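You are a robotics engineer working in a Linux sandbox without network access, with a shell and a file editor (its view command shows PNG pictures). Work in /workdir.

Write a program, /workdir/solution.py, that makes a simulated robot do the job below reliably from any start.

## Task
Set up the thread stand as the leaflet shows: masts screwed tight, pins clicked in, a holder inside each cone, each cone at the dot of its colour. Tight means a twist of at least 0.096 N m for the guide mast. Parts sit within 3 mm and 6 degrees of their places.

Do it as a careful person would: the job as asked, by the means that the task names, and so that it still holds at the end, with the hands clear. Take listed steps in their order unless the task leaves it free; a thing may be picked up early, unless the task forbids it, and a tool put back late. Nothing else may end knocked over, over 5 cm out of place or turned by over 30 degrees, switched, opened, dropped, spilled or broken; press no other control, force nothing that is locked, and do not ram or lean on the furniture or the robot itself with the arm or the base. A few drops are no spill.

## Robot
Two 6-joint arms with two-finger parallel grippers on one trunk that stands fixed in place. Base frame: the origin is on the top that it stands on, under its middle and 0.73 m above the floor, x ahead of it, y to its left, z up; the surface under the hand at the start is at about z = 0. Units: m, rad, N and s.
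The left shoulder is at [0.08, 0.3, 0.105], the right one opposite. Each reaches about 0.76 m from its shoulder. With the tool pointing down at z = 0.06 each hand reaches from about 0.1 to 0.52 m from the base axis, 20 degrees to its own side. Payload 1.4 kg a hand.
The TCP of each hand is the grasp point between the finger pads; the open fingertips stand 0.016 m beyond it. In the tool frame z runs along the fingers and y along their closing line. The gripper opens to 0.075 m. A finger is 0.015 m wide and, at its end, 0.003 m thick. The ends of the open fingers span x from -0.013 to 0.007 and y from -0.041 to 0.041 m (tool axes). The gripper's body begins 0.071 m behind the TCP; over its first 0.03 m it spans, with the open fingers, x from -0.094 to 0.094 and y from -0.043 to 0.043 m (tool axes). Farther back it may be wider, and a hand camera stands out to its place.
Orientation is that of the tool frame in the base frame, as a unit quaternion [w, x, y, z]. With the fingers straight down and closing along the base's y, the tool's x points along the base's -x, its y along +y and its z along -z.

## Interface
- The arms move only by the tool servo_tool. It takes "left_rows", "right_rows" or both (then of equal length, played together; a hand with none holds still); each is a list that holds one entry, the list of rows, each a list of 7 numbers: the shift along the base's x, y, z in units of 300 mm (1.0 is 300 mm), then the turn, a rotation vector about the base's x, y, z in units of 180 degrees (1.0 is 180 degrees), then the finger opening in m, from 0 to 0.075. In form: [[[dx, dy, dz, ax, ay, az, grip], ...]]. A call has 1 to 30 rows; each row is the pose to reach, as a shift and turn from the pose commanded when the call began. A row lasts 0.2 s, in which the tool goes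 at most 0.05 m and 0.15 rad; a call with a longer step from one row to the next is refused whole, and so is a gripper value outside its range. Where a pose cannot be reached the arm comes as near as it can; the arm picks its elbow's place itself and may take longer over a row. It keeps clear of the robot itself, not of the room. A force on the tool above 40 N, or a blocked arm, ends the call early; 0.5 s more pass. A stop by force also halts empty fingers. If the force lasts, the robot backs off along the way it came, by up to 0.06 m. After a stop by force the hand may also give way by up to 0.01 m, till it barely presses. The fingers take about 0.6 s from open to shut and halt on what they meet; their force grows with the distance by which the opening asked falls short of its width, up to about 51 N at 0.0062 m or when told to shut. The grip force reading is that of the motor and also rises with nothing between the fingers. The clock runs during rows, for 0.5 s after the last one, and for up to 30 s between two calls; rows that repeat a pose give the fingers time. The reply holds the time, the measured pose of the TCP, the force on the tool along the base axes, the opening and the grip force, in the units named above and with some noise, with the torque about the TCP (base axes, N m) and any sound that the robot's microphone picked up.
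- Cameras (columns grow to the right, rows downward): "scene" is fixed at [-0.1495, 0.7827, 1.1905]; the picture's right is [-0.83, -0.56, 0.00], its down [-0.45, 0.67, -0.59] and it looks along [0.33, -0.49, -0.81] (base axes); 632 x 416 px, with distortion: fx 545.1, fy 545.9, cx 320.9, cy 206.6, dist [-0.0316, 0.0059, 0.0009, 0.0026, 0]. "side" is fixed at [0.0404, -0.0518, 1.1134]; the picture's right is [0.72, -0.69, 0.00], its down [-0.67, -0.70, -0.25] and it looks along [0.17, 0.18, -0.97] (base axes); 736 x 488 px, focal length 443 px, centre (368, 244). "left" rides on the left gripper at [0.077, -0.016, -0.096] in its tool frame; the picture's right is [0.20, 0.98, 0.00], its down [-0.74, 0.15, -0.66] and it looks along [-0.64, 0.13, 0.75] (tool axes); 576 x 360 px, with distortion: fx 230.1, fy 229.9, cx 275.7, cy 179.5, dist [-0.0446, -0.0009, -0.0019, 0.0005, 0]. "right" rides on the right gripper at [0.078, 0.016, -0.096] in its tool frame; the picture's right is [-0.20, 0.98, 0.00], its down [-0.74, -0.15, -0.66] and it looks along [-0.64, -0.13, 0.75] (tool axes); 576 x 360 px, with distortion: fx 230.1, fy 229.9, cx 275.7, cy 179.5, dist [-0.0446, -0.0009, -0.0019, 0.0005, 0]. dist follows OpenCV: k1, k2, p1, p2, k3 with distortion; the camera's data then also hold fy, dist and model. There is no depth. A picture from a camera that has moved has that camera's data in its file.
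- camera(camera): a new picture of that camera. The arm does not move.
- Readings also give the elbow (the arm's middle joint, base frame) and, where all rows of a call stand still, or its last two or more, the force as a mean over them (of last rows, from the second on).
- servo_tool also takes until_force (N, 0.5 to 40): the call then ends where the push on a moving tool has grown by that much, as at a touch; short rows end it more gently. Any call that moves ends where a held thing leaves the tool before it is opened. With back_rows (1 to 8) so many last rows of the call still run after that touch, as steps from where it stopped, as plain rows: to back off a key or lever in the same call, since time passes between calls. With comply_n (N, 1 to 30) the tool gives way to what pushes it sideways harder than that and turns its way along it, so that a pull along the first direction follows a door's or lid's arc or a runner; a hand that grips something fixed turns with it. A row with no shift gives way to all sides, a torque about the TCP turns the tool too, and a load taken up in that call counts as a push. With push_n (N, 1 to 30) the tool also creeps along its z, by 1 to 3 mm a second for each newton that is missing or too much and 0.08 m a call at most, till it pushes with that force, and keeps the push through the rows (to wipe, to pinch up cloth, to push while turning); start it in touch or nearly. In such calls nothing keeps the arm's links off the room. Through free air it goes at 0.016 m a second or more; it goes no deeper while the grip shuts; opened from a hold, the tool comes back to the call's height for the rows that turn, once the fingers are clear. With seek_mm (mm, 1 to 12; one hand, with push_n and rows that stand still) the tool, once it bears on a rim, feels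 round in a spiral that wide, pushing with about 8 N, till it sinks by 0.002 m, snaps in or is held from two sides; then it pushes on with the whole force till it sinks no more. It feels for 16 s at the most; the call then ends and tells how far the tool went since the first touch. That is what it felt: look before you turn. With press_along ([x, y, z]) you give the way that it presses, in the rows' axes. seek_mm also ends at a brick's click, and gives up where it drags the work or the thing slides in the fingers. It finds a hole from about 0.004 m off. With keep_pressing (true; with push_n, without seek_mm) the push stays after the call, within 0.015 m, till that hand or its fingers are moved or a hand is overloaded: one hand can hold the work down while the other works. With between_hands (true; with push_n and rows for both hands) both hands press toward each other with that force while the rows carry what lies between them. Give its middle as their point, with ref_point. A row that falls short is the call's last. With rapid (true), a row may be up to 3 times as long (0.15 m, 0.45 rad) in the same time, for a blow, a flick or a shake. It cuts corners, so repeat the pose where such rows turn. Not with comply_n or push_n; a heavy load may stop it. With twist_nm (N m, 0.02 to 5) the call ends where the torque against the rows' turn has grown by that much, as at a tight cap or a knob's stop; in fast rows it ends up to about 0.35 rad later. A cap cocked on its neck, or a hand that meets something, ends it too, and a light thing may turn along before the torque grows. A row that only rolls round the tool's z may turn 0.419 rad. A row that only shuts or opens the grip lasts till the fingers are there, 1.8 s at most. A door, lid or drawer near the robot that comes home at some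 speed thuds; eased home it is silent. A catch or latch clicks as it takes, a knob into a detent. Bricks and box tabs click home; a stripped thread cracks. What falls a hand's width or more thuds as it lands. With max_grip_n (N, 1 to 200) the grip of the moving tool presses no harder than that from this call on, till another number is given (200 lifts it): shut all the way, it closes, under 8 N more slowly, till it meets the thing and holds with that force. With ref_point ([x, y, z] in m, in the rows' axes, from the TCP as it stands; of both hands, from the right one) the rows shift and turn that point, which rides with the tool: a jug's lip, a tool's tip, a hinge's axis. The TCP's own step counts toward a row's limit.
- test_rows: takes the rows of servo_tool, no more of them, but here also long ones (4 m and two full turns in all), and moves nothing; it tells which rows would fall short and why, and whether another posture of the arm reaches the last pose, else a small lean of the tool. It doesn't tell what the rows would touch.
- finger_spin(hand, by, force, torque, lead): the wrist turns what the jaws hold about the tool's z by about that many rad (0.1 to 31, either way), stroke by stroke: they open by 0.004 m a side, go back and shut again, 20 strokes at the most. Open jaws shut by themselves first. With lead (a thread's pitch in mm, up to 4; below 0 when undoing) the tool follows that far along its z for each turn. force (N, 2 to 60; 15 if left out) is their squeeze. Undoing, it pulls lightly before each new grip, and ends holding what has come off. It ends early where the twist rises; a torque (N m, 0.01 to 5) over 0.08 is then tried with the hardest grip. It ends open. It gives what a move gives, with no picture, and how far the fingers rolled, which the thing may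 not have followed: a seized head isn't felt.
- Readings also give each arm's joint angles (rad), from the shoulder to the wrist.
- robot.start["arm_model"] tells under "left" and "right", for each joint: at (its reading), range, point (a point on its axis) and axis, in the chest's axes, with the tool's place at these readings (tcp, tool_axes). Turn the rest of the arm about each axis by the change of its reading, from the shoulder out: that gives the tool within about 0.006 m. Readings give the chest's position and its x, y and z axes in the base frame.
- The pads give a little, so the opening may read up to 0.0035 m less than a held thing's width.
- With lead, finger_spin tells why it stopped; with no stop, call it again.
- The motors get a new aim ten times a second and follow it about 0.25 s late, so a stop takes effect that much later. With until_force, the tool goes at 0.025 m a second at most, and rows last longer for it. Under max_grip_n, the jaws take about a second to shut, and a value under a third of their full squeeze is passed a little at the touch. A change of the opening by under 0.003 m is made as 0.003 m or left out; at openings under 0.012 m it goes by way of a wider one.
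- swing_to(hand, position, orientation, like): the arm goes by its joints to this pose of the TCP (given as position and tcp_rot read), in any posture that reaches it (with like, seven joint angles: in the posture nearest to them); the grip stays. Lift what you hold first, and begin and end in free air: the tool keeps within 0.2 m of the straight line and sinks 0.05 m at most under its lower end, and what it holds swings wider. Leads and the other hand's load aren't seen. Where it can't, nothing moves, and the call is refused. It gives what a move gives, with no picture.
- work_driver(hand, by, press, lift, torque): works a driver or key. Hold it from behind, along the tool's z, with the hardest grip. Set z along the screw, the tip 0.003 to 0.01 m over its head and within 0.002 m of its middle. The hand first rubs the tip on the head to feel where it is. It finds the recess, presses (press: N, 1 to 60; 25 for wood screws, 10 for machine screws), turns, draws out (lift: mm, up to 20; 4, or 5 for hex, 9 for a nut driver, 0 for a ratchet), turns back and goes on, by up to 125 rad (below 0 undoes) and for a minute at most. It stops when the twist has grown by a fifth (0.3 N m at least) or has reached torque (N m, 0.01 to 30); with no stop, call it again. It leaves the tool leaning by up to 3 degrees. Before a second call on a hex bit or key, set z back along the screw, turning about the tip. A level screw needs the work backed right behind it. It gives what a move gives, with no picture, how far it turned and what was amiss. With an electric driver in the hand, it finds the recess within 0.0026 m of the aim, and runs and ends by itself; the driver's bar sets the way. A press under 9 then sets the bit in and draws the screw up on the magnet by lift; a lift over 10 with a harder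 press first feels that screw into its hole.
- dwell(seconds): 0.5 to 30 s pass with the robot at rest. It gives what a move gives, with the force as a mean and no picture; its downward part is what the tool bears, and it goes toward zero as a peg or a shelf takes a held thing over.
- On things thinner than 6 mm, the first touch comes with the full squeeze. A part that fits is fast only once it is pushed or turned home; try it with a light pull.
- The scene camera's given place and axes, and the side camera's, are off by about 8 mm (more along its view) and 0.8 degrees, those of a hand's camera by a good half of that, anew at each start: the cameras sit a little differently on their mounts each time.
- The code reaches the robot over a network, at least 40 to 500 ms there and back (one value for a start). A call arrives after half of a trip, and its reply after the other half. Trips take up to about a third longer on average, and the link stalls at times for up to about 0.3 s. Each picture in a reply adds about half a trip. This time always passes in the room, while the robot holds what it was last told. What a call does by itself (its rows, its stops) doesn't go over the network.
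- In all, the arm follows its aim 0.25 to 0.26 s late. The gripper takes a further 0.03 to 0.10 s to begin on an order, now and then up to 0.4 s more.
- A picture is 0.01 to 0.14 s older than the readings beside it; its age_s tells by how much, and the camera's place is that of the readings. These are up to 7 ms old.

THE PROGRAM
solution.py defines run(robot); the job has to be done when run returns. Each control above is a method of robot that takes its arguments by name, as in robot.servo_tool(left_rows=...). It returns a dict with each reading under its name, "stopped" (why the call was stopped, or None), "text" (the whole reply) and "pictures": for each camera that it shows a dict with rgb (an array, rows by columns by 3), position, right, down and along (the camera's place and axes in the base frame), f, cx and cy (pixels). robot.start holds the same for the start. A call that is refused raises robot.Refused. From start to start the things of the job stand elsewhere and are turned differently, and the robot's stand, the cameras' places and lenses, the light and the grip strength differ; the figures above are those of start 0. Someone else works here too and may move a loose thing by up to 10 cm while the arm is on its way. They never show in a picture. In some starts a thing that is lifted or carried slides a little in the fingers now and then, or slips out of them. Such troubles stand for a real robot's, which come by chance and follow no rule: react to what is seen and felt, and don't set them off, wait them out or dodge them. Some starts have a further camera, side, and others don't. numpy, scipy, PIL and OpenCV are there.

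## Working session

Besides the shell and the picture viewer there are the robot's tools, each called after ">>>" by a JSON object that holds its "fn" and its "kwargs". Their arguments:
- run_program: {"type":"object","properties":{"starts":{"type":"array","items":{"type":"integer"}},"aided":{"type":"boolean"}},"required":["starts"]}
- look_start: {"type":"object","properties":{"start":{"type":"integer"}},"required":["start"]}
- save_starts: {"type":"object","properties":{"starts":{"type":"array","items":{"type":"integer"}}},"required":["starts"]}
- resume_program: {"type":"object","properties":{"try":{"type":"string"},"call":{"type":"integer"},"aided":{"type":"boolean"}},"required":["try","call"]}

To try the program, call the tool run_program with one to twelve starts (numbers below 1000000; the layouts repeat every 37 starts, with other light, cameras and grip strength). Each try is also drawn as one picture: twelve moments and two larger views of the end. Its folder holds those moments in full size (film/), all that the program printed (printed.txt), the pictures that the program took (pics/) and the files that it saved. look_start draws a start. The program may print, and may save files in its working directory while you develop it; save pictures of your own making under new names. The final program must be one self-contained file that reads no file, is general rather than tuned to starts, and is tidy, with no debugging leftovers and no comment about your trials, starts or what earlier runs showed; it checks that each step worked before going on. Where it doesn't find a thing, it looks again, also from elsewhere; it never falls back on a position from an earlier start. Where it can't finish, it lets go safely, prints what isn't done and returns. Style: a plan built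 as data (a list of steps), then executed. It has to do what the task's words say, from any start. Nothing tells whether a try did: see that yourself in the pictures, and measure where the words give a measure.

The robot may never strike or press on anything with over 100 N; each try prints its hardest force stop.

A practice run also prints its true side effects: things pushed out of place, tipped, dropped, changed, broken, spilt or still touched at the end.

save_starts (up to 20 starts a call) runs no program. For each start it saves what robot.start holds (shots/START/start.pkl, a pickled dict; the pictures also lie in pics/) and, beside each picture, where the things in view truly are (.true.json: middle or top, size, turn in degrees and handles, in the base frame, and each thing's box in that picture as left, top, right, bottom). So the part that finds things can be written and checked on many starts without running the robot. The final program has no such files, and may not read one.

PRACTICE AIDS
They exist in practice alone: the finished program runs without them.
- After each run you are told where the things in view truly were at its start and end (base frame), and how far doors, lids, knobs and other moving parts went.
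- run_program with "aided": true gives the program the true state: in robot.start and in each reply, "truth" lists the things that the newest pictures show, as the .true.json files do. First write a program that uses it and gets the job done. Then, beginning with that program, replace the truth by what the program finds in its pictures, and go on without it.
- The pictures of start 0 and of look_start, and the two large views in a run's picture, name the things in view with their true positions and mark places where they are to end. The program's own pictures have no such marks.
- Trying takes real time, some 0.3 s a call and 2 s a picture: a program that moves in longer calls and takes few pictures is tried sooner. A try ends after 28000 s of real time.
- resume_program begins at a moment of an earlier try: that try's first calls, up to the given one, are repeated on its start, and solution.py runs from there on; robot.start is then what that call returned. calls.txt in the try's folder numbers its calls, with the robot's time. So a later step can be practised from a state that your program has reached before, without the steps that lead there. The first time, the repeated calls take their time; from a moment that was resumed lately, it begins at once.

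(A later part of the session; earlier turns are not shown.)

```bash
cd /workdir && cat src/h_grasp.py src/i_look.py src/j_stock.py
```

```text
# ---------------------------------------------------------------- choosing grasps

PAD = np.array([-2.5, 0, 4]) * MM
LIFT = 0.014


class Handling:
    """How a kind of part is held.

    Its grips are the tool's poses in the part's frame: the pads' middle at a level and an offset
    along x, drawn back by shallow, and the tool leant from the part's axis about its closing line.
    The part may be spun about its axis in any of them. capture: from how far off it finds its seat.
    play: how far it commonly lies off in the fingers: across and along itself, and pivoted between the pads.
    """

    def __init__(self, levels, leans, opening, squeeze, capture, play, retreat, shallows=(0,), offsets=(0,), spins=24):
        level, lean, shallow, offset = (lattice(levels, leans, shallows, offsets) * [MM, np.pi / 180, MM, MM]).T
        self.grips = grip_pose(level, lean, offset) @ frame(-np.outer(shallow, Z))
        self.costs = 60 * shallow + 3 * abs(offset) + 8 * abs(level - level[0]) + (lean < -0.1) * (1.2 if len(offsets) == 1 and capture < 1.5 else 0.1)
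        self.spins = turn(2, np.arange(spins) * 2 * np.pi / spins)
        self.opening, self.squeeze, self.capture, self.retreat = opening * MM, squeeze, capture * MM, np.array(retreat) * MM
        self.play = np.array([play[0], 0.4, play[1], play[2], 12]) * MM


def grip_pose(level, lean, offset=0.0):
    return frame(np.multiply.outer(level, Z) + np.multiply.outer(offset, X)) @ turn(1, np.pi - lean) @ frame(-PAD)


def leans(*upright):
    """Leans for a standing part, and those for a lying one."""
    return [*upright, *(way * lean for lean in (66, 78, 92, 106, 120, 134) for way in (1, -1))]


HANDLING = {
    MAST: Handling([90, 72], leans(0, 10, 18, 26, 34, 42, 50, 58), 38, 200, 1.15, (1.2, 0.3, 20), [-28, 0, -12], (0, 7)),
    PIN: Handling([50], leans(0, 8, 16, 24, 32, 40, 47, 54, 60), 30, 200, 1.1, (1.2, 0.3, 20), [0, 0, -38], (0, 10)),
    HOLDER: Handling([17, 20], leans(0, 10, 20, 30, 38, 45, 58, -10, -20, -30, -55), 44, 35, 2.0, (1.8, 0.4, 25), [0, 0, -32], (0, 4, 7)),
    CONE: Handling([60, 48], leans(0, 10, 18, 26, 34, 42, 50, 58, -15, -30, -42, -54), 60, 35, 3.0, (1.5, 0.6, 25), [0, 0, -48], (0, 8)),
    BAR: Handling([4], range(-40, 41, 8), 40, 200, 1.0, (0.7, 1.2, 25), [0, 0, -28], (5,), (0, 34, -34, 66, -66), 2),
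}


def fits_round(hand, shape, grips, opening):
    """Whether the open hand is clear of the part itself in each grip."""
    spheres = hand_spheres(hand, opening)
    gaps = Obstacles(shape.rods(), [box(frame(Z), -X, X)]).distance(carry(grips, spheres[:, :3])) - spheres[:, 3]
    return gaps.min(1) > 2 * MM


@dataclass
class Leg:
    """One arm takes a part with this grip and lets it go at a place."""
    arm: Arm
    grip: np.ndarray
    place: Place


class Planner:
    """Finds the grasps, and the places to hand over or turn a part, that bring it to its seat."""

    def __init__(self, world, finder):
        self.world, self.finder, self.locator, self.chance = world, finder, world.locator, finder.chance

    def room(self, arm, part):
        return Room(arm, self.world.obstacles(arm.hand, (part,), parked=True), HANDLING[part.shape].opening)

    def costs(self, room, shape, place, grips, tries=99, care=1.0):
        """What it costs to take or leave a part at a place, by grip and spin; infinite if it can't be done.

        tries: how many spins of each grip are looked into. care scales the margins.
        """
        arm, handling = room.arm, HANDLING[shape]
        tools = place.now(self.locator) @ handling.spins @ grips[:, None]
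        postures = arm.solve(np.stack([tools, tools @ frame(handling.retreat), moved(tools, Z * (place.mouth + LIFT))], 2))
        lowest = carry(tools, [[0.086, 0, -0.11], [-0.08, 0, -0.07]])[..., 2].min(2)
        reach = np.where(lowest > 0.018, joint_room(postures).min(2), -1)
        reach[reach > 0] = arm.room(postures[reach > 0]).min(1)
        tilt = np.arccos(np.clip(-tools[..., 2, 2], -1, 1))
        costs = np.where(reach > 0.045 * care, 0.015 / np.maximum(reach, 0.01) + 0.4 * tilt ** 2, np.inf)
        costs[costs.argsort(1).argsort(1) >= tries] = np.inf
        open_ones = np.isfinite(costs)
        gaps = room.clearance(postures[open_ones].reshape(-1, 6)).reshape(-1, 3).min(1)
        costs[open_ones] += np.where(gaps > 3 * MM * care, 0.002 / np.maximum(gaps - 2 * MM, MM), np.inf)
        return costs

    def free_spots(self, part, count, size):
        """Some spots with size of free room on the mat or the table, most of them within reach of both arms."""
        locator = self.locator
        cells = carry(locator.mat, lattice(np.arange(-0.3, 0.16, 0.015), span(0.48, 0.015), [-MAT_TOP]))
        away = np.array([length((cells - arm_root(hand))[:, :2]) for hand in HANDS])
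        ground = cells[:, None] + np.r_[[0 * Z], circle(6) / 2, circle(14)] * (size + 0.012)
        floors = locator.floor(ground)
        gaps = self.world.obstacles(None, (part,), parked=True).distance(ground + Z * (floors[..., None] + 8 * MM))
        free = (np.ptp(floors, axis=1) == 0) & (floors[:, 0] < PLATE_TOP) & (gaps.min(1) > 9 * MM)
        odds = free * (away.min(0) > 0.17) * (away.min(0) < 0.42) * (1e-9 + (1 + 12 * part.upright * (away.max(0) < 0.47)))
        if not part.upright:
            odds *= np.exp(-length(cells - part.middle) / 0.25)
        return cells[self.chance.choice(len(cells), min(count, np.count_nonzero(odds)), False, (odds + 1e-30) / (odds + 1e-30).sum())]

    def stopovers(self, part, goal):
        """Yield more and more places where the part may wait on its way, each with the pose in which it comes to rest."""
        shape, rested = part.shape, self.finder.rested
        if shape in RODS:
            taken = [other.seat for other in self.world.parts]
            yield [(seat, seat) for seat in SEATS[shape] if seat is not goal and seat not in taken]
        elif shape is not BAR:
            standing = [Place(pose) for pose in rested(shape, self.free_spots(part, 24, shape.radius(0)), np.eye(4))]
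            yield [(place, place) for place in standing]
            if not part.upright:
                tipped = turn(2, np.arange(6) * np.pi / 3) @ turn(1, 0.5 * np.arctan2(shape.radius(0), shape.height / 2))
                yield [(Place(pose), place) for place in standing[:8] for pose in rested(shape, place.pose[:3, 3], tipped)]
        if not part.upright:
            attitudes = np.concatenate(shape.attitudes()[1:])[::2]
            poses = rested(shape, self.free_spots(part, 6, shape.height / 2)[:, None], attitudes).reshape(-1, 4, 4)
            yield [(place, place) for place in map(Place, poses)]

    def first_leg(self, part, goal):
        """The first leg of the cheapest way to the goal."""
        shape, handling, arms = part.shape, HANDLING[part.shape], list(self.world.arms.values())
        rooms = [self.room(arm, part) for arm in arms]
        usable = fits_round(arms[0].hand, shape, handling.grips, handling.opening)
        grips, extra = handling.grips[usable], handling.costs[usable]

        @functools.cache
        def table(place, tries=2):
            return np.array([self.costs(room, shape, place, grips, tries) for room in rooms])

        first = table(Place(part.pose, part.mouth), 99)
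        places, leaving, taking = [goal], [table(goal, 99).min(2)], [np.inf + extra + np.zeros((2, 1))]
        for more in itertools.chain([[]], self.stopovers(part, goal)):
            places += [place for place, _ in more]
            leaving += [table(place).min(2) + 0.5 * place.on_plate for place, _ in more]
            taking += [table(settled).min(2) for _, settled in more]
            legs = (np.array(taking) + np.array(leaving)[:, None] + extra).min((2, 3)) + 1
            onward = dijkstra(np.where(np.isinf(legs), 0, legs), indices=0)
            totals = first.min(2) + extra + np.array(leaving) + 1 + onward[:, None, None]
            if totals.min() < 2.8 + 1.8 * (len(places) > 1) + 1.2 * (not part.upright):
                break
        if np.isinf(totals.min()):
            raise Trouble(f"no grasp brings the {shape.name} to its seat")
        place, arm, grip = np.unravel_index(totals.argmin(), totals.shape)
        return Leg(arms[arm], handling.spins[first[arm, grip].argmin()] @ grips[grip], places[place])

    def screwing(self, mast):
        """The arm and its tool poses, in the mast's frame, for the longest stroke that tightens the mast."""
        angles, offers = np.arange(0, -4 * np.pi, -np.pi / 18), []
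        retreat = frame(HANDLING[MAST].retreat)
        for arm in self.world.arms.values():
            room = self.room(arm, mast)
            for level, lean in lattice([0.091, 0.1], np.radians([0, 6, 12, 20, 28])):
                grips = turn(2, angles) @ grip_pose(level, lean)
                postures = arm.solve(mast.seat.now(self.locator) @ np.stack([grips[:36], grips[:36] @ retreat]))
                good = arm.room(np.nan_to_num(postures)) > 0.05
                good[good] = room.clearance(postures[good]) > 6 * MM
                good, entry = np.tile(good, 2)
                smooth = np.tile(abs(postures[0] - np.roll(postures[0], 1, 0)).max(1) < 0.4, 2)
                for first in np.flatnonzero(good[:36]):
                    count = 1 + np.argmin(np.r_[(good & smooth)[first + 1:first + 19], False])
                    doors = np.flatnonzero(entry[first:first + count])
                    if count > 4 and len(doors):
                        offers.append((count * (1 - 1.2 * lean), arm, grips[first:first + count], doors[0]))
        if not offers:
            raise Trouble("no hand can turn the mast")
        return max(offers, key=lambda offer: offer[0])[1:]


# ---------------------------------------------------------------- getting about and looking

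FOLDED = np.array([0, -0.55, 1.95, 1.2, 0, 0])
TALLEST, TALLEST_LOOSE = 0.18, 0.11
KEPT_VIEWS = 30


class Scout:
    """Takes the arms from place to place, and their cameras to where they see what is wanted."""

    def __init__(self, robot):
        self.robot = robot
        self.eyes = Eyes(robot.start)
        self.locator = self.eyes.locator
        self.arms = {hand: Arm(robot, hand, self.eyes) for hand in HANDS}
        self.world = World(self.locator, self.arms)
        self.chance = np.random.default_rng(0)
        self.views = []
        self.lid = TALLEST

    def room(self, arm):
        held = arm.held
        return Room(arm, self.world.obstacles(arm.hand, (held,)), arm.stance.opening, held and held.shape, arm.in_hand, self.lid)

    def withdraw(self, arm):
        """Take the hand out from among the parts, along the way that was noted for that."""
        arm.anchor()
        way, arm.way_out = arm.way_out, None
        if way is not None:
            arm.glide(arm.tool @ way, 0.01)
            arm.check_hold()

    def travel(self, arm, joints, alone=True):
        """Take an arm to a posture; alone: the other arm gets out of the way first."""
        for other in self.arms.values():
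            if alone and other is not arm:
                self.park(other)
        self.withdraw(arm)
        reply = arm.follow(eased(self.room(arm).route(arm.joints, joints)))
        arm.check_hold()
        if reply["stopped"] or abs(arm.joints - joints).max() > 0.12:
            raise Trouble(f"the {arm.hand} arm did not get through")

    def park(self, arm):
        if abs(arm.joints - arm.rest).max() > 0.15:
            self.travel(arm, arm.rest, alone=False)

    def choose_rest(self, arm):
        """Fold the arm and turn it outward as far as there is room."""
        postures = FOLDED + np.outer(np.linspace(1.4, 0, 8) * HANDS[arm.hand], np.eye(6)[0])
        gaps = Room(arm, self.world.obstacles(arm.hand), OPEN).clearance(postures)
        arm.rest = postures[np.argmax(np.minimum(gaps, 0.03))]

    def look(self, arm):
        view = View(self.robot.camera(camera=arm.hand)["pictures"][arm.hand])
        held = [carry(arm.in_hand, hull) for hull in arm.held.shape.hulls()] if arm.held else []
        spheres = rod_beads(self.world.rods(arm.hand, (arm.held,)))
        if self.eyes.take_in(view, arm.hand, arm.stance, spheres, held):
            self.views = self.views[-KEPT_VIEWS:] + [view]
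        for part in self.world.parts:
            if part.seat:
                part.pose = self.locator.plate @ part.local
        return view

    def sight(self, arm, cameras, targets, distance):
        """How well each camera sees each target, a target being points that all have to show."""
        lens = self.eyes.lens(arm.hand, arm.stance.opening)
        points = targets.reshape(-1, 3)
        local = carry(inverse(cameras), points)
        away = length(local)
        steep = (cameras[:, None, 2, 3] - points[:, 2]) / away
        quality = lens.sees(local) * np.clip(2.5 - 1.5 * away / distance, 0, 1) * np.clip(4 * steep - 1.2, 0, 1)
        return quality.reshape(len(cameras), *targets.shape[:2]).min(2)

    def vantage(self, arm, targets, weights, distance, earlier):
        """The posture that shows most of the targets, away from earlier views, and its worth."""
        count, chance, mount = 8000, self.chance, self.locator.mount(arm.hand)
        middles = targets.mean(1)[chance.choice(len(targets), count, p=weights / weights.sum())]
        away = middles - arm_root(arm.hand)
        yaw, lean, roll = chance.uniform([-1.6, -0.5, -2], [1.6, 1.1, 2], (count, 3)).T
        tools = turn(2, np.arctan2(away[:, 1], away[:, 0]) + yaw) @ turn(1, -lean) @ turn(2, roll) @ turn(1, np.pi)
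        rays = unit(chance.uniform([-0.7, -0.55, 1], [0.7, 0.05, 1], (count, 3))) * chance.uniform(0.7, 1.15, (count, 1))
        tools = moved(tools, middles - carry(tools, carry(mount, rays * distance)[:, None])[:, 0])
        postures = arm.solve(tools)
        usable = np.flatnonzero(arm.room(postures) > 0.06)[:900]
        postures, cameras = postures[usable], tools[usable] @ mount
        worth = self.sight(arm, cameras, targets, distance) @ weights
        for view in earlier:
            worth *= 1 - 0.9 * np.exp(-(length(cameras[:, :3, 3] - view.eye) / (0.45 * distance)) ** 2)
        worth /= 1 + 0.6 * length((postures - arm.joints) * JOINT_SWEEP)
        room = Room(arm, self.world.obstacles(arm.hand, parked=True), arm.stance.opening, lid=self.lid)
        order = np.argsort(-worth)
        for first in range(0, len(order), 48):
            batch = order[first:first + 48]
            for best in batch[(room.gaps(postures[batch]) > [0.02, 0]).all(1)][:1]:
                return postures[best], worth[best]
        return None, 0

    def tour(self, arms, targets, weights, distance, most, fading=0.3, earlier=()):
        """Yield views of the targets; what has been seen counts less for the next one."""
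        weights, views = np.array(weights, float), list(earlier)
        for _ in range(most):
            offers = {arm: self.vantage(arm, targets, weights, distance, views) for arm in arms}
            arm = max(offers, key=lambda arm: offers[arm][1])
            if not offers[arm][1]:
                return
            try:
                self.travel(arm, offers[arm][0])
            except Trouble:
                continue
            views.append(self.look(arm))
            weights *= 1 - (1 - fading) * self.sight(arm, views[-1].pose[None], targets, distance)[0]
            yield views[-1]

    def get_bearings(self):
        """Find the plate and the mat with both hands, and learn how the arms err."""
        for arm in self.arms.values():
            arm.anchor()
            arm.glide(leaning_tool(arm.hand, arm.tool[:3, 3] + [-0.06, 0, 0.08], 0.35), 0.02)
            arm.rest = FOLDED
        for arm in self.arms.values():
            places = lattice(np.arange(0.16, 0.37, 0.04), span(0.3, 0.04), [PLATE_TOP])
            rows = places[:, None] + DOTS[::2, 1:2] * Y * 1.15
            if self.eyes.whites:
                rows = carry(self.locator.plate, DOTS)[:, None]
            for _ in self.tour([arm], rows, np.ones(len(rows)), 0.45, 16):
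                if arm.hand in self.eyes.whites:
                    break
            else:
                raise Trouble(f"the {arm.hand} hand's camera does not find the base plate")
            spots = carry(self.locator.plate, lattice(span(0.06, 0.06), span(0.18, 0.045), [0]))[:, None]
            list(self.tour([arm], spots, np.ones(len(spots)), 0.32, 4, fading=0.6))
        if self.locator.mat is None:
            raise Trouble("the mat is not found")


# ---------------------------------------------------------------- keeping track of the parts

SURE = 0.55
TABLE_LOW, TABLE_HIGH = np.array([-0.42, -0.64]), np.array([0.37, 0.57])


class Stock(Scout):
    """Finds the parts, and finds them again when they have been moved or have slipped."""

    def __init__(self, robot):
        super().__init__(robot)
        self.finder = Finder(self.locator, self.chance)
        self.lost_at, self.given_up = None, []

    def parts(self, shape, colour=None):
        return [part for part in self.world.parts if part.shape is shape and colour in (None, part.colour)]

    def lacking(self):
        kit = [(BAR, None, 1), (RACK, WOOD, 1), *((CONE, colour, 1) for colour in self.eyes.dot_colours),
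               (HOLDER, None, 5), (MAST, None, 2), (PIN, None, 5)]
        counts = [count - len(self.parts(*kind)) - self.given_up.count(kind) for *kind, count in kit]
        return [(shape, colour, count) for (shape, colour, _), count in zip(kit, counts) if count > 0]

    def table_cells(self, pitch):
        axes = (np.arange(low, high, pitch) for low, high in zip(TABLE_LOW, TABLE_HIGH))
        return carry(self.locator.mat, lattice(*axes, [-MAT_TOP]))

    def explore(self, count):
        """Look at those places on the table that the pictures so far show least.

        What is lacking is expected near where it was lost, or else near others of its kind.
        """
        locator, cells = self.locator, self.table_cells(0.04) + 0.02 * Z
        cells = cells[self.world.obstacles(None, self.world.parts, parked=True).distance(cells + 0.02 * Z) > 0]
        if self.lost_at is None:
            weights = np.exp(-length(np.maximum(abs(carry(inverse(locator.mat), cells)[:, :2]) - MAT_HALF, 0)) / 0.2)
            weights *= ~within(locator.plate, PLATE_HALF, cells)
            kin = [part.middle for shape, _, _ in self.lacking() for part in self.parts(shape)] if self.world.parts else []
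            if kin:
                weights *= 0.1 + np.exp(-length(cells[:, None] - kin).min(1) / 0.15)
        else:
            weights = np.exp(-length((cells - self.lost_at)[:, :2]) / 0.08)
        for view in self.views:
            weights *= 1 - 0.8 * view.sees(cells) * np.clip((0.5 - length(cells - view.eye)) / 0.15, 0, 1)
        list(self.tour(self.arms.values(), cells[:, None], weights + 1e-9, 0.32, count))

    def survey(self):
        self.get_bearings()
        self.explore(4)
        self.locator.centre_mat(self.views)
        self.explore(4)
        self.locator.centre_mat(self.views)
        self.world.mat_known = True
        self.take_stock()
        self.lid = TALLEST_LOOSE
        for arm in self.arms.values():
            self.choose_rest(arm)

    def search(self, views, shape, colour, around=None, reach=0.0, instead=None):
        """Parts of a kind in these views that are not known yet, all over the table or around a place."""
        pitch = {CONE: 8, BAR: 5, RACK: 6}.get(shape, 4) * MM / (2 if 0 < reach < 0.05 else 1)
        if around is None:
            cells = self.table_cells(pitch)
            if shape not in (CONE, HOLDER):
                cells = cells[within(self.locator.mat, MAT_HALF, cells) & ~within(self.locator.plate, PLATE_HALF, cells)]
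        else:
            cells = around * [1, 1, 0] + lattice(span(reach, pitch), span(reach, pitch), [0])
        room = self.world.obstacles(None, (instead,), parked=True)
        cells = cells[room.distance(cells + Z * (self.locator.floor(cells)[:, None] + 6 * MM)) > 7.5 * MM]
        return self.finder.search(views, shape, colour, cells, [part for part in self.world.parts if part is not instead])

    def add(self, part):
        self.world.parts.append(part)
        for view in self.views:
            view.hide_behind(rod_beads(part.rods()))
        if part.shape is MAST and part.upright:
            part.mouth = 16 * MM
            self.world.fittings.append([*part.foot, *(part.foot + Z * part.mouth), 5 * MM, 5 * MM])
        if part.shape is BAR:
            self.world.fittings += [[*carry(part.pose, [x, -0.014, -0.008]), *carry(part.pose, [x, 0.014, -0.008]), 0.009, 0.009]
                                    for x in (-0.1, 0.1)]
        if part.shape is RACK:
            for hole in carry(part.pose, RACK_HOLES):
                self.add(Part(PIN, frame(hole), mouth=RACK.height, sureness=SURE))

    def lose(self, part):
        """Strike a part from the list; the pictures so far may show it where it no longer is."""
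        self.world.parts.remove(part)
        if part.sureness >= SURE or self.lid == TALLEST_LOOSE:
            self.views, self.lost_at = self.views[-1:], part.middle

    def take_stock(self, rounds=7):
        """Look until every part is known for sure, or has to be given up."""
        for _ in range(rounds):
            for shape, colour, _ in self.lacking():
                count = sum(count for *kind, count in self.lacking() if kind == [shape, colour])
                if count and (shape is not PIN or self.lost_at is not None):
                    for part in self.search(self.views, shape, colour, self.lost_at if shape in RODS else None, 0.16)[:count]:
                        self.add(part)
            for part in [part for part in self.world.parts if part.sureness < SURE]:
                self.inspect(part, self.arms.values())
            if not self.lacking():
                return
            self.explore(3)
        self.given_up += [[shape, colour] for shape, colour, count in self.lacking() for _ in range(count)]

    def inspect(self, part, arms):
        """Find a part anew from near by. Gives the views; none, if it isn't there and has been struck off."""
        points = rod_beads(part.rods())[:, :3]
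        targets = (points[[0, len(points) // 2, -1], None] + circle(4) * part.shape.radius(0)).reshape(1, -1, 3)
        views, least = [], 1 + (part.shape is not CONE and part.shape is not HOLDER or not part.upright)
        for view in self.tour(arms, targets, [1], self.lid + 0.11 + 0.3 * length(points[0] - points[-1]), least + 2):
            views.append(view)
            if len(views) >= least and self.refind(part, views):
                part.sureness = 1
                return views
        self.lose(part)
        return []

    def refind(self, part, views):
        if part.mouth or part.shape in (BAR, RACK):
            trial = copy.copy(part)
            found = [trial] if share(self.finder.fit(views, trial, 3 * MM)) > 0.36 else []
        else:
            found = self.search(views, part.shape, part.colour, part.middle, 0.024, part)
            found = [other for other in found if other.sureness > 0.42]
        if found:
            part.pose, part.local = found[0].pose, found[0].local
        return bool(found)

    def look(self, arm):
        """Take a picture, and put in doubt what it should show but doesn't."""
        view = super().look(arm)
        for part in self.world.parts:
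            covered = part.shape is HOLDER and any(length(cone.foot - part.foot) < 0.02 for cone in self.parts(CONE))
            if part.shape in (CONE, HOLDER, BAR) and not covered and part is not arm.held and length(part.middle - view.eye) < 0.33:
                good, in_sight, whole = support([view], part.shape, part.colour, part.pose[None], 3)[:, 0]
                if in_sight > max(40, 0.6 * whole) and good < 0.15 * in_sight:
                    part.sureness = 0
        return view
```

```bash
cd /workdir && cat src/k_skills.py src/l_job.py
```

```text
# ---------------------------------------------------------------- handling the parts

TIGHT = 0.13
HOME, PECKS = 3.7 * MM, 40


class Fitter(Stock):
    """Picks parts up, seats them and fastens them."""

    def __init__(self, robot):
        super().__init__(robot)
        self.planner = Planner(self.world, self.finder)

    def open(self, arm, opening):
        if abs(arm.grip - opening) > MM or abs(arm.stance.opening - opening) > 4 * MM:
            arm.hold(1, opening)

    def close(self, arm, width, squeeze):
        arm.hold(2, 0, max_grip_n=squeeze)
        if not max(3 * MM, width - 6 * MM) < arm.stance.opening < width + 4 * MM:
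            raise Trouble("the fingers did not close on the part")

    def watch(self, arm, part, views):
        """Correct the pose of the part that the hand is going for."""
        views.append(self.look(arm))
        if not (part.seat and part.shape in RODS):
            self.finder.fit(views, part, 1.5 * MM)
            good, in_sight, _ = support(views[-1:], part.shape, part.colour, part.pose[None], 2)[:, 0]
            if in_sight > 60 and good < 0.2 * in_sight:
                part.sureness = 0
        if min(other.sureness for other in self.world.parts) == 0:
            raise Trouble("something is no longer where it was")

    def pick(self, arm, part, grip, views):
        handling = HANDLING[part.shape]
        self.open(arm, handling.opening)
        self.travel(arm, arm.solve(part.pose @ grip @ frame(handling.retreat)))
        self.watch(arm, part, views)
        arm.way_out = frame(handling.retreat)
        arm.glide(part.pose @ grip, 0.01)
        self.watch(arm, part, views)
        arm.settle(part.pose @ grip, 1.5 * MM, PAD, 3)
        in_hand = inverse(arm.tool) @ part.pose
        self.close(arm, 2 * part.shape.radius(carry(grip, PAD)[2]), handling.squeeze)
        arm.take(part, centred(part.shape, in_hand))
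        arm.way_out = frame(arm.tool[2, :3] * (part.mouth + LIFT))
        part.seat, part.mouth, part.fastened = None, 0, False
        self.withdraw(arm)

    def holding(self, arm, place, offsets):
        """The tool's poses that hold the part at these offsets from a place."""
        return moved(place.now(self.locator) @ inverse(arm.in_hand), offsets)

    def offset(self, arm, place):
        return (arm.tool @ arm.in_hand - place.now(self.locator))[:3, 3]

    def best_offset(self, arm, place, offsets, wanted):
        """Of the offsets from a place that are wanted most, a near one that leaves the arm room."""
        postures = arm.solve(self.holding(arm, place, offsets))
        gaps = np.where(arm.room(postures) > 0.03, self.room(arm).gaps(np.nan_to_num(postures))[:, 0], -1)
        return offsets[np.argmax(wanted + 300 * np.minimum(gaps, 6 * MM) - 3 * length(offsets - self.offset(arm, place)))]

    def touch_off(self, arm, seat):
        """Feel how far a rod sticks out of the fingers, on the plate beside its seat."""
        middle, above = seat.now(self.locator)[:3, 3], Z * (seat.mouth + LIFT)
        level = Z * (PLATE_TOP - middle[2])
        spots = circle(12) * (arm.held.shape.radius(0) + 9 * MM) + level + 6 * MM * Z
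        spot = self.best_offset(arm, seat, spots, within(self.locator.plate, PLATE_HALF, middle + spots, -0.01)) * [1, 1, 0]
        arm.glide(self.holding(arm, seat, spot + above))
        arm.glide(self.holding(arm, seat, spot + level - 6 * MM * Z), 0.008)
        arm.take(arm.held, arm.in_hand @ frame(Z * (level - self.offset(arm, seat))))
        arm.glide(self.holding(arm, seat, spot + above))
        arm.check_hold()

    def show_foot(self, arm, seat):
        """Hold a rod where its foot shows against a plain ground: a mast's over the mat, a pin's over the plate."""
        locator, foot = self.locator, TELLTALES[arm.held.shape]
        offsets = lattice(span(0.042, 0.007), span(0.042, 0.007), [seat.mouth + LIFT])
        tools = self.holding(arm, seat, offsets)
        eyes = (tools @ locator.mount(arm.hand))[:, None, :3, 3]
        halo = np.concatenate([circle(8) * (foot.radius(0) + 3 * MM) + Z * z for z in (-4 * MM, 0, foot.height)])
        sights = carry(tools @ arm.in_hand, halo) - eyes
        ground = eyes + sights * (PLATE_TOP - eyes[..., 2:]) / sights[..., 2:]
        plain = within(locator.plate, PLATE_HALF, ground)
        if arm.held.shape is MAST:
            plain = ~plain
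        else:
            plain &= length(ground[:, :, None] - carry(locator.plate, np.r_[HOLES, DOTS, STUDS])).min(2) > 8 * MM
        arm.glide(self.holding(arm, seat, self.best_offset(arm, seat, offsets, 2 * plain.mean(1))))

    def regard(self, arm):
        """See how the part lies in the fingers: as a rule within its play, at times well beyond."""
        shape = arm.held.shape
        view, part = copy.copy(self.look(arm)), Part(TELLTALES[shape], None, arm.held.colour)
        view.depth = view.depth_to_held
        along = arm.in_hand[:3, 0 if shape is BAR else 2]
        ways = np.r_[np.c_[[np.cross(Y, along), Y, along], np.zeros((3, 3))], np.c_[np.zeros((2, 3)), [Y, np.cross(Y, along)]]]

        def moves(steps):
            return arm.tool @ nudge(frame(PAD), steps @ ways) @ frame(-PAD) @ arm.in_hand

        steady, merit = best_pose([view], part, moves, HANDLING[shape].play, self.chance)
        slid, other_merit = best_pose([view], part, moves, HANDLING[shape].play * [2.5, 1, 2.5, 3, 1], self.chance)
        arm.take(arm.held, inverse(arm.tool) @ (slid if other_merit > 1.1 * merit + 2 else steady))

    def put(self, arm, place):
        """Bring the part that the hand holds down on a place, or into a seat."""
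        part, handling = arm.held, HANDLING[arm.held.shape]
        costs = self.planner.costs(self.planner.room(arm, part), part.shape, place, inverse(arm.in_hand)[None], care=0.4)[0]
        if np.isinf(costs.min()):
            raise Trouble(f"the {part.shape.name} cannot be set down as it is held")
        arm.take(part, arm.in_hand @ inverse(handling.spins[costs.argmin()]))
        above = Z * (place.mouth + LIFT)
        self.travel(arm, arm.solve(self.holding(arm, place, above)))
        arm.way_out, arm.heard_click = frame(arm.tool[2, :3] * above[2]), False
        if part.shape in RODS and place.on_plate:
            self.touch_off(arm, place)
            self.show_foot(arm, place)
        self.regard(arm)
        if not place.mouth:
            self.lower(arm, place, 0 * Z)
            return
        if length(self.offset(arm, place) - above) > 6 * MM:
            arm.glide(self.holding(arm, place, above))
        self.peck(arm, place)
        if part.shape is BAR:
            self.regard(arm)
            ends = BAR.rods()[0, :6].reshape(2, 3)
            if length(carry(inverse(place.now(self.locator)) @ arm.tool @ arm.in_hand, ends)[:, :2] - ends[:, :2]).max() > 4 * MM:
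                raise Trouble("the guide bar is not down on both pegs")

    def lower(self, arm, place, aside):
        """Take the part down step by step for as long as it follows, so that it never presses hard."""
        step, first = 7 * MM, self.offset(arm, place)[2]
        for _ in range(12):
            level = self.offset(arm, place)[2]
            goal = max(level - step, -2.5 * MM)
            if level < 1.5 * MM:
                return
            arm.glide(self.holding(arm, place, aside * (1 + goal / first) / 2 + goal * Z), 0.005)
            arm.check_hold()
            if level - self.offset(arm, place)[2] < 3 * MM:
                return
            step = 12 * MM

    def peck(self, arm, seat):
        """Dab the part's foot where its seat most likely is, until it is home.

        It may catch at more than one level on the way; at each the search begins anew.
        """
        capture = HANDLING[arm.held.shape].capture
        steps = span(np.clip(4.5 * capture, 6 * MM, 9 * MM), MM / 4)
        grid = lattice(steps, steps, [0])
        likely = (1 + (length(grid) ** 2 + (grid @ arm.tool[:3, 1]) ** 2) / (1.3 * capture) ** 2) ** -2
        odds, level, stray = likely, seat.mouth, 0 * Z
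        for _ in range(PECKS):
            aim = grid[cv2.GaussianBlur(odds.reshape(len(steps), -1), (0, 0), 3).argmax()]
            levels = level + np.array([8, 8, 4.5, 1, -1.5, -4]) * MM
            here = self.offset(arm, seat)
            way = np.r_[[here * [1, 1, 0] + stray + Z * max(here[2], levels[0])], aim + stray + np.outer(levels, Z)]
            arm.follow(arm.solve(self.holding(arm, seat, way)))
            arm.check_hold()
            landed = self.offset(arm, seat) * [1, 1, 0]
            stray = np.clip(stray - 0.5 * (landed - aim), -5 * MM, 5 * MM)
            if self.offset(arm, seat)[2] < level - 1.5 * MM:
                self.lower(arm, seat, landed + stray / 2)
            here = self.offset(arm, seat)
            if here[2] < HOME:
                if length(here[:2]) < capture + 5 * MM:
                    return
                break
            odds = odds if abs(here[2] - level) < 4 * MM else likely
            odds, level = odds * (1 - 0.8 / (1 + (length(grid - landed) / capture) ** 6)), here[2]
        raise Trouble(f"the {arm.held.shape.name} does not find its seat")

    def click(self, arm):
        """Press the pin that stands in its hole until it snaps in."""
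        for force in (6, 10, 14, 18, 23, 28):
            if not arm.heard_click:
                arm.follow(arm.solve(moved(arm.tool, -2 * MM * Z))[None], 1, force=-force * Z, point=arm.in_hand[:3, 3])
        if not arm.heard_click:
            raise Trouble("the pin does not click")

    def release(self, arm, place, sunk=0.0):
        part, handling = arm.held, HANDLING[arm.held.shape]
        arm.glide(arm.tool)
        part.pose = moved(place.now(self.locator), -sunk * Z if place.on_plate else self.offset(arm, place) * [1, 1, 0])
        if part.upright and not place.on_plate:
            part.pose = self.finder.rested(part.shape, part.middle, np.eye(4))
        part.mouth = place.mouth + sunk
        if place.on_plate:
            part.seat, part.local = place, inverse(self.locator.plate) @ part.pose
        arm.take(None, None)
        arm.hold(1, handling.opening)
        arm.way_out = frame(handling.retreat)
        self.withdraw(arm)

    def screw(self, mast):
        """Turn the mast that stands on its stud, stroke by stroke, until it resists with more than TIGHT.

        The fingers slip on it before the thread can come to harm.
        """
        arm, grips, door = self.planner.screwing(mast)
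        handling = HANDLING[MAST]

        def stroke(grips, **options):
            reply = arm.follow(arm.solve(mast.seat.now(self.locator) @ grips), rapid=True, **options)
            if reply["stopped"]:
                raise Trouble("the hand is stopped at the mast")
            return reply[arm.hand + "_moment"][2]

        self.open(arm, handling.opening)
        self.travel(arm, arm.solve(mast.seat.now(self.locator) @ grips[door] @ frame(handling.retreat)))
        self.look(arm)
        arm.way_out = frame(handling.retreat)
        arm.glide(mast.seat.now(self.locator) @ grips[door], 0.01)
        stroke(grips[door::-1])
        self.look(arm)
        idle, turned, resisted = stroke(grips), 0, 0
        while resisted < 2 and turned < 9:
            stroke(grips[::-1])
            self.close(arm, 2 * MAST.radius(0.09), 40 if turned < 5.6 else 200)
            torque = stroke(grips, force=-1.5 * Z, point=PAD) - idle
            resisted = resisted + 1 if torque > TIGHT else 0
            turned += (len(grips) - 1) / 36
            arm.glide(arm.tool)
            arm.hold(1, handling.opening)
        stroke(grips[door:][::-1])
        self.withdraw(arm)
        self.locator.loosen_plate(MM, 0.005)
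        if resisted < 2:
            raise Trouble("the mast does not get tight")
        mast.local, mast.fastened = moved(mast.seat.pose, -FASTENING_TRAVEL * Z), True


def centred(shape, in_hand):
    """The pose that a part takes between the fingers when they close on it."""
    axis = in_hand[:3, 2]
    facing = in_hand[:3, 1] * np.sign(in_hand[1, 1]) if shape is BAR else unit(Y - axis * axis[1])
    in_hand = nudge(frame(PAD), np.r_[0 * Z, np.cross(facing, Y)]) @ frame(-PAD) @ in_hand
    return moved(in_hand, -Y * in_hand[1, 3])


# ---------------------------------------------------------------- the job

ATTEMPTS = 6


class Job(Fitter):
    def __init__(self, robot):
        super().__init__(robot)
        self.order = {}

    def seat(self, shape, rank):
        """Seats are filled from the far side toward the supply, so that the near ones can serve for handing over."""
        if shape not in self.order:
            supply = np.mean([part.middle for part in self.parts(shape)] or [0 * Z], 0)
            self.order[shape] = sorted(SEATS[shape], key=lambda seat: -length(seat.now(self.locator)[:3, 3] - supply))
        return self.order[shape][rank]

    def in_place(self, shape, seat):
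        return any(part.seat is seat and part.fastened and part.sureness for part in self.parts(shape))

    def borne(self, shape, seat):
        """Whether what a part goes on is in its place."""
        if shape is BAR:
            return all(self.in_place(MAST, stud) for stud in SEATS[MAST])
        under = {HOLDER: PIN, CONE: HOLDER}.get(shape)
        return not under or self.in_place(under, SEATS[under][SEATS[shape].index(seat)])

    def choose(self, shape, seat, attempt):
        colour = self.eyes.dot_colours[SEATS[CONE].index(seat)] if shape is CONE else None
        if [shape, colour] in self.given_up and attempt % 3 == 1:
            self.given_up.remove([shape, colour])
            self.take_stock()
        parts = [part for part in self.parts(shape, colour) if not part.fastened or part.seat is seat]
        begun = [part for part in parts if part.seat is seat or any(arm.held is part for arm in self.arms.values())]
        if not parts:
            raise Trouble(f"no {shape.name} for this seat is found")
        parts.sort(key=lambda part: (not part.seat, length(part.middle - seat.now(self.locator)[:3, 3])))
        return (begun or parts[attempt // 2 % len(parts):])[0]

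    def bring(self, part, seat):
        """Take a part to its seat, by way of other places if need be. Gives the arm that holds it there."""
        for arm in self.arms.values():
            if arm.held is part:
                self.put(arm, seat)
                return arm
        for _ in range(4):
            leg, views = self.planner.first_leg(part, seat), []
            if not part.mouth:
                views = self.inspect(part, [leg.arm])
                if not views:
                    raise Trouble(f"the {part.shape.name} is no longer where it was")
                leg = self.planner.first_leg(part, seat)
            self.pick(leg.arm, part, leg.grip, views)
            self.put(leg.arm, leg.place)
            if leg.place is seat:
                return leg.arm
            self.release(leg.arm, leg.place)
        raise Trouble(f"the {part.shape.name} gets no nearer to its seat")

    def install(self, attempt, shape, rank):
        seat = self.seat(shape, rank)
        if self.in_place(shape, seat):
            return
        if not self.borne(shape, seat):
            raise Trouble(f"what the {shape.name} goes on is not in its place")
        part = self.choose(shape, seat, attempt)
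        if not (shape is MAST and part.seat is seat):
            arm = self.bring(part, seat)
            if shape is PIN:
                self.click(arm)
            self.release(arm, seat, FASTENING_TRAVEL * (shape is PIN))
            self.look(arm)
        if shape is MAST:
            self.screw(part)
        part.fastened = True
        if not part.sureness:
            raise Trouble(f"the {shape.name} does not show in its seat")

    def recover(self):
        """Get the hands out of tight places, and bring what is known up to date."""
        for arm in self.arms.values():
            if arm.held and not arm.has_hold():
                part = arm.held
                arm.take(None, None)
                self.lose(part)
            if not arm.held and arm.stance.opening < 0.028:
                arm.hold(1, 0.04)
            self.withdraw(arm)
        if not any(arm.held for arm in self.arms.values()):
            self.take_stock()

    def find_things(self, attempt):
        self.survey()

    def clear_hands(self, attempt):
        for arm in self.arms.values():
            self.park(arm)

    def carry_out(self, step):
        for attempt in range(ATTEMPTS):
            try:
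                if self.world.mat_known:
                    self.recover()
                step.action(self, attempt, *step.details)
                return True
            except Trouble as trouble:
                print(f"{step.words}: {trouble}")
        return False


@dataclass
class Step:
    words: str
    action: object
    details: tuple = ()


PLAN = [Step("find the base plate and the parts", Job.find_things),
        *(Step(f"{words} ({rank + 1} of {len(SEATS[shape])})", Job.install, (shape, rank))
          for shape, words in ((MAST, "screw a mast tight"), (PIN, "click a pin in"), (HOLDER, "put a holder on its pin"),
                               (CONE, "put a cone at its dot"), (BAR, "put the guide bar on the masts"))
          for rank in range(len(SEATS[shape]))),
        Step("take the hands clear", Job.clear_hands)]


def run(robot):
    job = Job(robot)
    undone = [step.words for step in PLAN if not job.carry_out(step)]
    print("Not done: " + "; ".join(undone) if undone else "The thread stand is set up.")
```

```bash
cd /workdir && cat tmp/dev.py tmp/trace.py; cat tmp/lg.sh tmp/sum.py tmp/hs.py; ls runs | tail -20; ls runs/032_start57 | head -50; du -sh runs; df -h . | tail -1
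```

```text
import pickle,time,sys
np.set_printoptions(precision=1,suppress=True,linewidth=200)
rad=np.radians
import builtins
def log(*a):
    with open('log.txt','a') as f: builtins.print(*a,file=f)
NV=[0]
_look=Scout.look
def look(s,arm):
    t=time.process_time(); d=s.locator.doubt(arm.hand,arm.stance); n=len(s.views); v=_look(s,arm); lo=s.locator
    pickle.dump(dict(raw=v.raw.astype(np.uint8),depth=v.depth.astype(np.float16),focal=v.focal,centre=v.centre,dist=v.dist,pose=v.pose,tool=v.pose@inverse(lo.mount(arm.hand)),hand=arm.hand,plate=lo.plate,mat=lo.mat,white=s.eyes.whites.get(arm.hand),opening=arm.stance.opening,t=arm.reply['t'],ok=v in s.views,dots=s.eyes.dot_colours,stance=dict(arm.stance.__dict__),parts=[(p.shape.name,p.pose,p.colour) for p in s.world.parts],held=arm.held and (arm.held.shape.name,arm.in_hand,arm.held.colour)),open(f'v{NV[0]:03d}.pkl','wb'))
    log(f'  v{NV[0]} {arm.hand[0]} t{arm.reply["t"]:.0f} eye',np.round(v.eye*1000).astype(int),f'doubt {d*1000:.0f}>{lo.doubt(arm.hand,arm.stance)*1000:.1f} plate {v.plate_met}/{v.plate_seen} mat {v.mat_met}/{v.mat_seen}','' if v in s.views else 'UNPOSED'); NV[0]+=1
    try: truths(s,arm)
    except Exception as e: log('   truth?',repr(e))
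    return v
Scout.look=look
TP=[None]
def truths(s,arm):
    T=getattr(RB[0],'truth',None) or []; T=T['things'] if isinstance(T,dict) else T
    for t in T:
        if t['name']=='thread stand base': TP[0]=level_pose(*t['centre'][:2],rad(t['yaw']+90),PLATE_TOP)
    if TP[0] is None or not arm.held: return
    m=carry(inverse(s.locator.plate),carry(arm.tool@arm.in_hand,arm.held.shape.middle))
    near=[(t['name'].split()[-1],mm(carry(inverse(TP[0]),np.array(t['centre']))),t['tilt']) for t in T if t['name']!='thread stand base']
    log('      truth: held believed',mm(m),*[f'{n}{np.round(c)}t{tl}' for n,c,tl in near if length(c[:2]-mm(m)[:2])<25])
def words(r): return [l for l in r['text'].split('\n') if l and not l.startswith(('t:','left_','right_','chest')) and 'joints allow' not in l and 'stops so far' not in l]
_read=Arm.read
def read(s,r):
    w=words(r) if r is not s.robot.start else 0
    if w or r['stopped']: log('    !',s.hand[0],r['t'],r['stopped'],w)
    return _read(s,r)
Arm.read=read

# ---- tracing and checkpoints
import os,traceback
def mm(v): return np.round(np.asarray(v)*1000,1)
def pstr(p): return f'{p.shape.name}{mm(p.foot)} ax{np.round(p.axis*100)}'+('' if p.colour is None else f' hue{np.degrees(np.angle(p.colour)):.0f}')+f' s{p.sureness:.2f}'
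class Counted:
    def __init__(s,robot): s.r=robot; s.n=0; s.start=robot.start; s.Refused=robot.Refused; s.t=0
    def __getattr__(s,name):
        f=getattr(s.r,name)
        def g(**k):
            s.n+=1; r=f(**k); s.t=r.get('t',s.t); s.truth=r.get('truth'); return r
        return g
IDS={sh.name:sh for sh in(MAST,PIN,HOLDER,CONE,BAR,RACK)}; IDS.update({f'{sh.name}{i}':p for sh in SEATS for i,p in enumerate(SEATS[sh])}); IDS.update({f.name:f for f in TELLTALES.values()}); RIDS={id(v):k for k,v in IDS.items()}
def save(job,name,extra):
    class P(pickle.Pickler):
        def persistent_id(s,o):
            if isinstance(o,Counted): return 'robot'
            if isinstance(o,View): return ('view',{k:(v.astype(np.uint8) if k=='raw' else v.astype(np.float16) if k=='depth' else v) for k,v in o.__dict__.items() if k in('raw','depth','focal','centre','dist','pose')},o.raw[0,0]/o.rgb[0,0]+2/o.rgb[0,0]-2)
            if isinstance(o,type) and o.__name__ in CLS: return ('cls',o.__name__)
            return RIDS.get(id(o))
    with open(name,'wb') as f: P(f).dump((job,extra))
CLS=[k for k,v in list(globals().items()) if isinstance(v,type) and v.__module__==View.__module__]
def restore(name,robot):
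    class U(pickle.Unpickler):
        def persistent_load(s,k):
            if k=='robot': return robot
            if isinstance(k,tuple) and k[0]=='cls': return globals()[k[1]]
            if isinstance(k,tuple):
                v=View.__new__(View); v.__dict__.update(k[1]); v.raw=v.raw.astype(np.float32); v.depth=v.depth.astype(np.float32); v.balance(k[2]); return v
            return IDS[k]
    return U(open(name,'rb')).load()
RB=[None]
def wrap(cls,name,before=None,after=None):
    f=getattr(cls,name)
    def g(s,*a,**k):
        if before: log(f'  [{RB[0].n} t{RB[0].t:.0f}] {name}',before(s,*a,**k))
        t=time.process_time(); r=f(s,*a,**k)
        if after: log(f'    {name} ->',after(s,r,*a,**k),f'({time.process_time()-t:.1f}s)')
        return r
    setattr(cls,name,g)
def lean(g): return round(float(np.degrees(np.arctan2(-g[2,0],-g[2,2]))))
def tw(a,b):
    d=twist(a,b); return f'{mm(d[:3])} {np.round(np.degrees(d[3:]),1)}'
def hstr(arm): 
    h=arm.in_hand; ax=h[:3,0 if arm.held.shape is BAR else 2]
    return f'foot{mm(h[:3,3])} ax{np.round(ax*100,1)} w{arm.stance.opening*1000:.1f}'
exec(open('/workdir/tmp/trace.py').read())
CFG=eval(open('/workdir/tmp/cfg.txt').read())
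def run(robot):
    robot=RB[0]=Counted(robot); first=0; t0=time.time()
    if CFG.get('resume'):
        job,(first,robot.n,NV[0])=restore('/workdir/runs/'+CFG['resume'],robot)
        for a in job.arms.values():
            for k,v in dict(width=OPEN,heard_click=False).items(): a.__dict__.setdefault(k,v)
    else: job=Job(robot)
    undone=[]
    def pr(*a): log('!!!',*a); builtins.print(f't{robot.t:.0f}',*a)
    globals()['print']=pr
    for i,step in list(enumerate(PLAN))[first:CFG.get('last',99)]:
        log(f'== {i} {step.words} call {robot.n} t{robot.t:.0f} real {time.time()-t0:.0f} cpu {time.process_time():.0f}')
        if i and CFG.get('save',1): save(job,f'ck{i:02d}_{robot.n}.pkl',(i,robot.n,NV[0]))
        try: ok=job.carry_out(step)
        except Exception: pr(traceback.format_exc()[-900:]); return
        if not ok:
            undone.append(step.words)
            if CFG.get('halt',1): break
        if i==0:
            for p in job.world.parts: log('   part',pstr(p))
    log(f'== end call {robot.n} t{robot.t:.0f} real {time.time()-t0:.0f}')
    for p in job.world.parts: log('   part',pstr(p))
    pr('undone',undone,'calls',robot.n,'real',round(time.time()-t0))
wrap(Stock,'add',lambda s,p:pstr(p)); wrap(Stock,'lose',lambda s,p:pstr(p))
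wrap(Stock,'inspect',lambda s,p,*a:pstr(p),lambda s,r,p,*a:f'{len(r)} {pstr(p)}')
wrap(Stock,'refind',None,lambda s,r,p,*a:f'{r} {pstr(p)}')
wrap(Planner,'first_leg',None,lambda s,r,p,g:f'{r.arm.hand} lean {lean(r.grip)} at {mm(carry(r.grip,PAD))} to {mm(r.place.now(s.locator)[:3,3])} {"goal" if r.place is g else "stop"}')
wrap(Fitter,'watch',None,lambda s,r,a,p,v:pstr(p))
wrap(Fitter,'pick',lambda s,a,p,*r:a.hand+' '+pstr(p),lambda s,r,a,*x:hstr(a))
wrap(Fitter,'close',None,lambda s,r,a,w,q:f'w {a.stance.opening*1000:.1f} of {w*1000:.1f}')
wrap(Arm,'settle',None,lambda s,r,*a:f'{r*1000:.1f}')
wrap(Fitter,'regard',lambda s,a,*x:hstr(a),lambda s,r,a,*x:hstr(a))
wrap(Fitter,'put',lambda s,a,p:a.hand,lambda s,r,a,p:f'off {mm(s.offset(a,p))} {tw(p.now(s.locator),a.tool@a.in_hand)[-22:]}')
wrap(Fitter,'touch_off',None,lambda s,r,a,p:hstr(a))
wrap(Fitter,'click',None,lambda s,r,a:f'foot {mm((a.tool@a.in_hand)[:3,3])}')
wrap(Fitter,'release',lambda s,a,p,*r:f'off {mm(s.offset(a,p))}')
wrap(Fitter,'screw',lambda s,m:'')
wrap(Planner,'screwing',None,lambda s,r,m:f'{r[0].hand} lean {lean(r[1][0])} n {len(r[1])} door {r[2]}')
_follow=Arm.follow
def follow(s,path,*a,**k):
    r=_follow(s,path,*a,**k); who=sys._getframe(1).f_code.co_name; who2=sys._getframe(2).f_code.co_name
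    if who in('peck','click') or who2=='lower' and who=='glide': log(f'      {who} foot',mm(carry(inverse(s.locator.plate),(s.tool@s.in_hand)[:3,3])),'aim',mm(carry(inverse(s.locator.plate),(s.tool_at(path[-1])@s.in_hand)[:3,3])),'F',r[s.hand+'_ft_force'])
    if who=='stroke': log(f'      stroke w{s.stance.opening*1000:.1f} M',np.round(np.array(r[s.hand+'_moment'])*100),'miss',tw(s.tool_at(path[-1]),s.tool))
    return r
Arm.follow=follow
#!/bin/bash
# lg.sh RUN from to [grep -v pattern]: part of a log
awk -v a="== $2 " -v b="== $3 " 'index($0,a)==1{p=1} index($0,b)==1{p=0} p' /workdir/runs/$1*/log.txt | grep -v "^   part" | grep -Ev "${4:-NOTHING}" | sed -E 's/ +/ /g; s/\[ /[/g; s/ \([0-9.]+s\)//; s/ ax\[-?0\. -?0\. 100\.\]//' | cut -c1-150
# per step: time, calls, pecks
import sys,re,glob
for d in sorted(glob.glob(f'/workdir/runs/{sys.argv[1]}*/log.txt')):
    out=[]; n=0; cur=None
    for l in open(d):
        if l.startswith('== '):
            if cur is not None: out.append(f'{cur}:{n}'+'!'*min(tr,9))
            cur=l.split()[1]; n=0; tr=0
        n+=' peck foot' in l
        if l.startswith('!!!') and 'goes on' not in l: tr+=1
    print(d.split('/')[-2],*out)
import sys,re,glob
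nums=lambda s:[float(x) for x in re.findall(r'-?\d+\.?\d*',s)]
for d in sorted(glob.glob(f'/workdir/runs/{sys.argv[1]}*/log.txt')):
    L=open(d).read().split('\n')
    for i,l in enumerate(L):
        if re.search(r'\] pick \w+ '+sys.argv[2],l):
            o=[d.split('/')[-2][-2:],l.split(' pick ')[1][0],'z%.0f'%nums(l.split(sys.argv[2])[1])[2]]; k=0; seen=0
            for m in L[i+1:i+70]:
                if '] pick' in m or m.startswith('==') : break
                if 'pick ->' in m: n=nums(m); o.append(f'foot {n[0]:.1f},{n[2]:.1f} ax{n[3]:.0f} w{n[6]}')
                if 'touch_off ->' in m and not k: n=nums(m); o.append(f'touch {n[2]:.1f}')
                if 'truth: held' in m and not seen and 'foot' in o[-1]+o[-2]:
                    n=nums(m); b=n[:3]; t=re.search(sys.argv[2]+r'(\[.*?\])t(\d+)',m); seen=1
                    if t: o.append('T-B '+','.join(f'{a-c:.1f}' for a,c in zip(nums(t[1]),b))+' t'+t[2])
                if 'regard ->' in m and not k: n=nums(m); o.append(f'reg {n[0]:.1f},{n[1]:.1f},{n[2]:.1f} ax{n[3]:.0f}')
                if 'peck foot' in m:
                    k+=1
                    if k==2: o.append(f'z2 {nums(m)[2]}')
            print(*o,'n',k)
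026_start12
027_start0
027_start19
027_start3
027_start8
028_start0
028_start19
028_start8
029_start12
030_start12
031_start13
031_start25
032_start38
032_start40
032_start42
032_start45
032_start50
032_start57
032_start62
032_start73
calls.txt
ck01_48.pkl
ck02_127.pkl
ck03_206.pkl
ck04_233.pkl
ck05_257.pkl
ck06_281.pkl
ck07_309.pkl
ck08_337.pkl
ck09_361.pkl
ck10_570.pkl
ck11_649.pkl
ck12_770.pkl
ck13_771.pkl
ck14_771.pkl
ck15_771.pkl
ck16_771.pkl
ck17_771.pkl
ck18_782.pkl
ck19_782.pkl
film
film.png
log.txt
pics
printed.txt
solution.py
v000.pkl
v001.pkl
v002.pkl
v003.pkl
v004.pkl
v005.pkl
v006.pkl
v007.pkl
v008.pkl
v009.pkl
v010.pkl
v011.pkl
v012.pkl
v013.pkl
v014.pkl
v015.pkl
v016.pkl
v017.pkl
v018.pkl
v019.pkl
v020.pkl
v021.pkl
v022.pkl
v023.pkl
5.8G	runs
/dev/vda        252G  7.5G   74G  10% /
```

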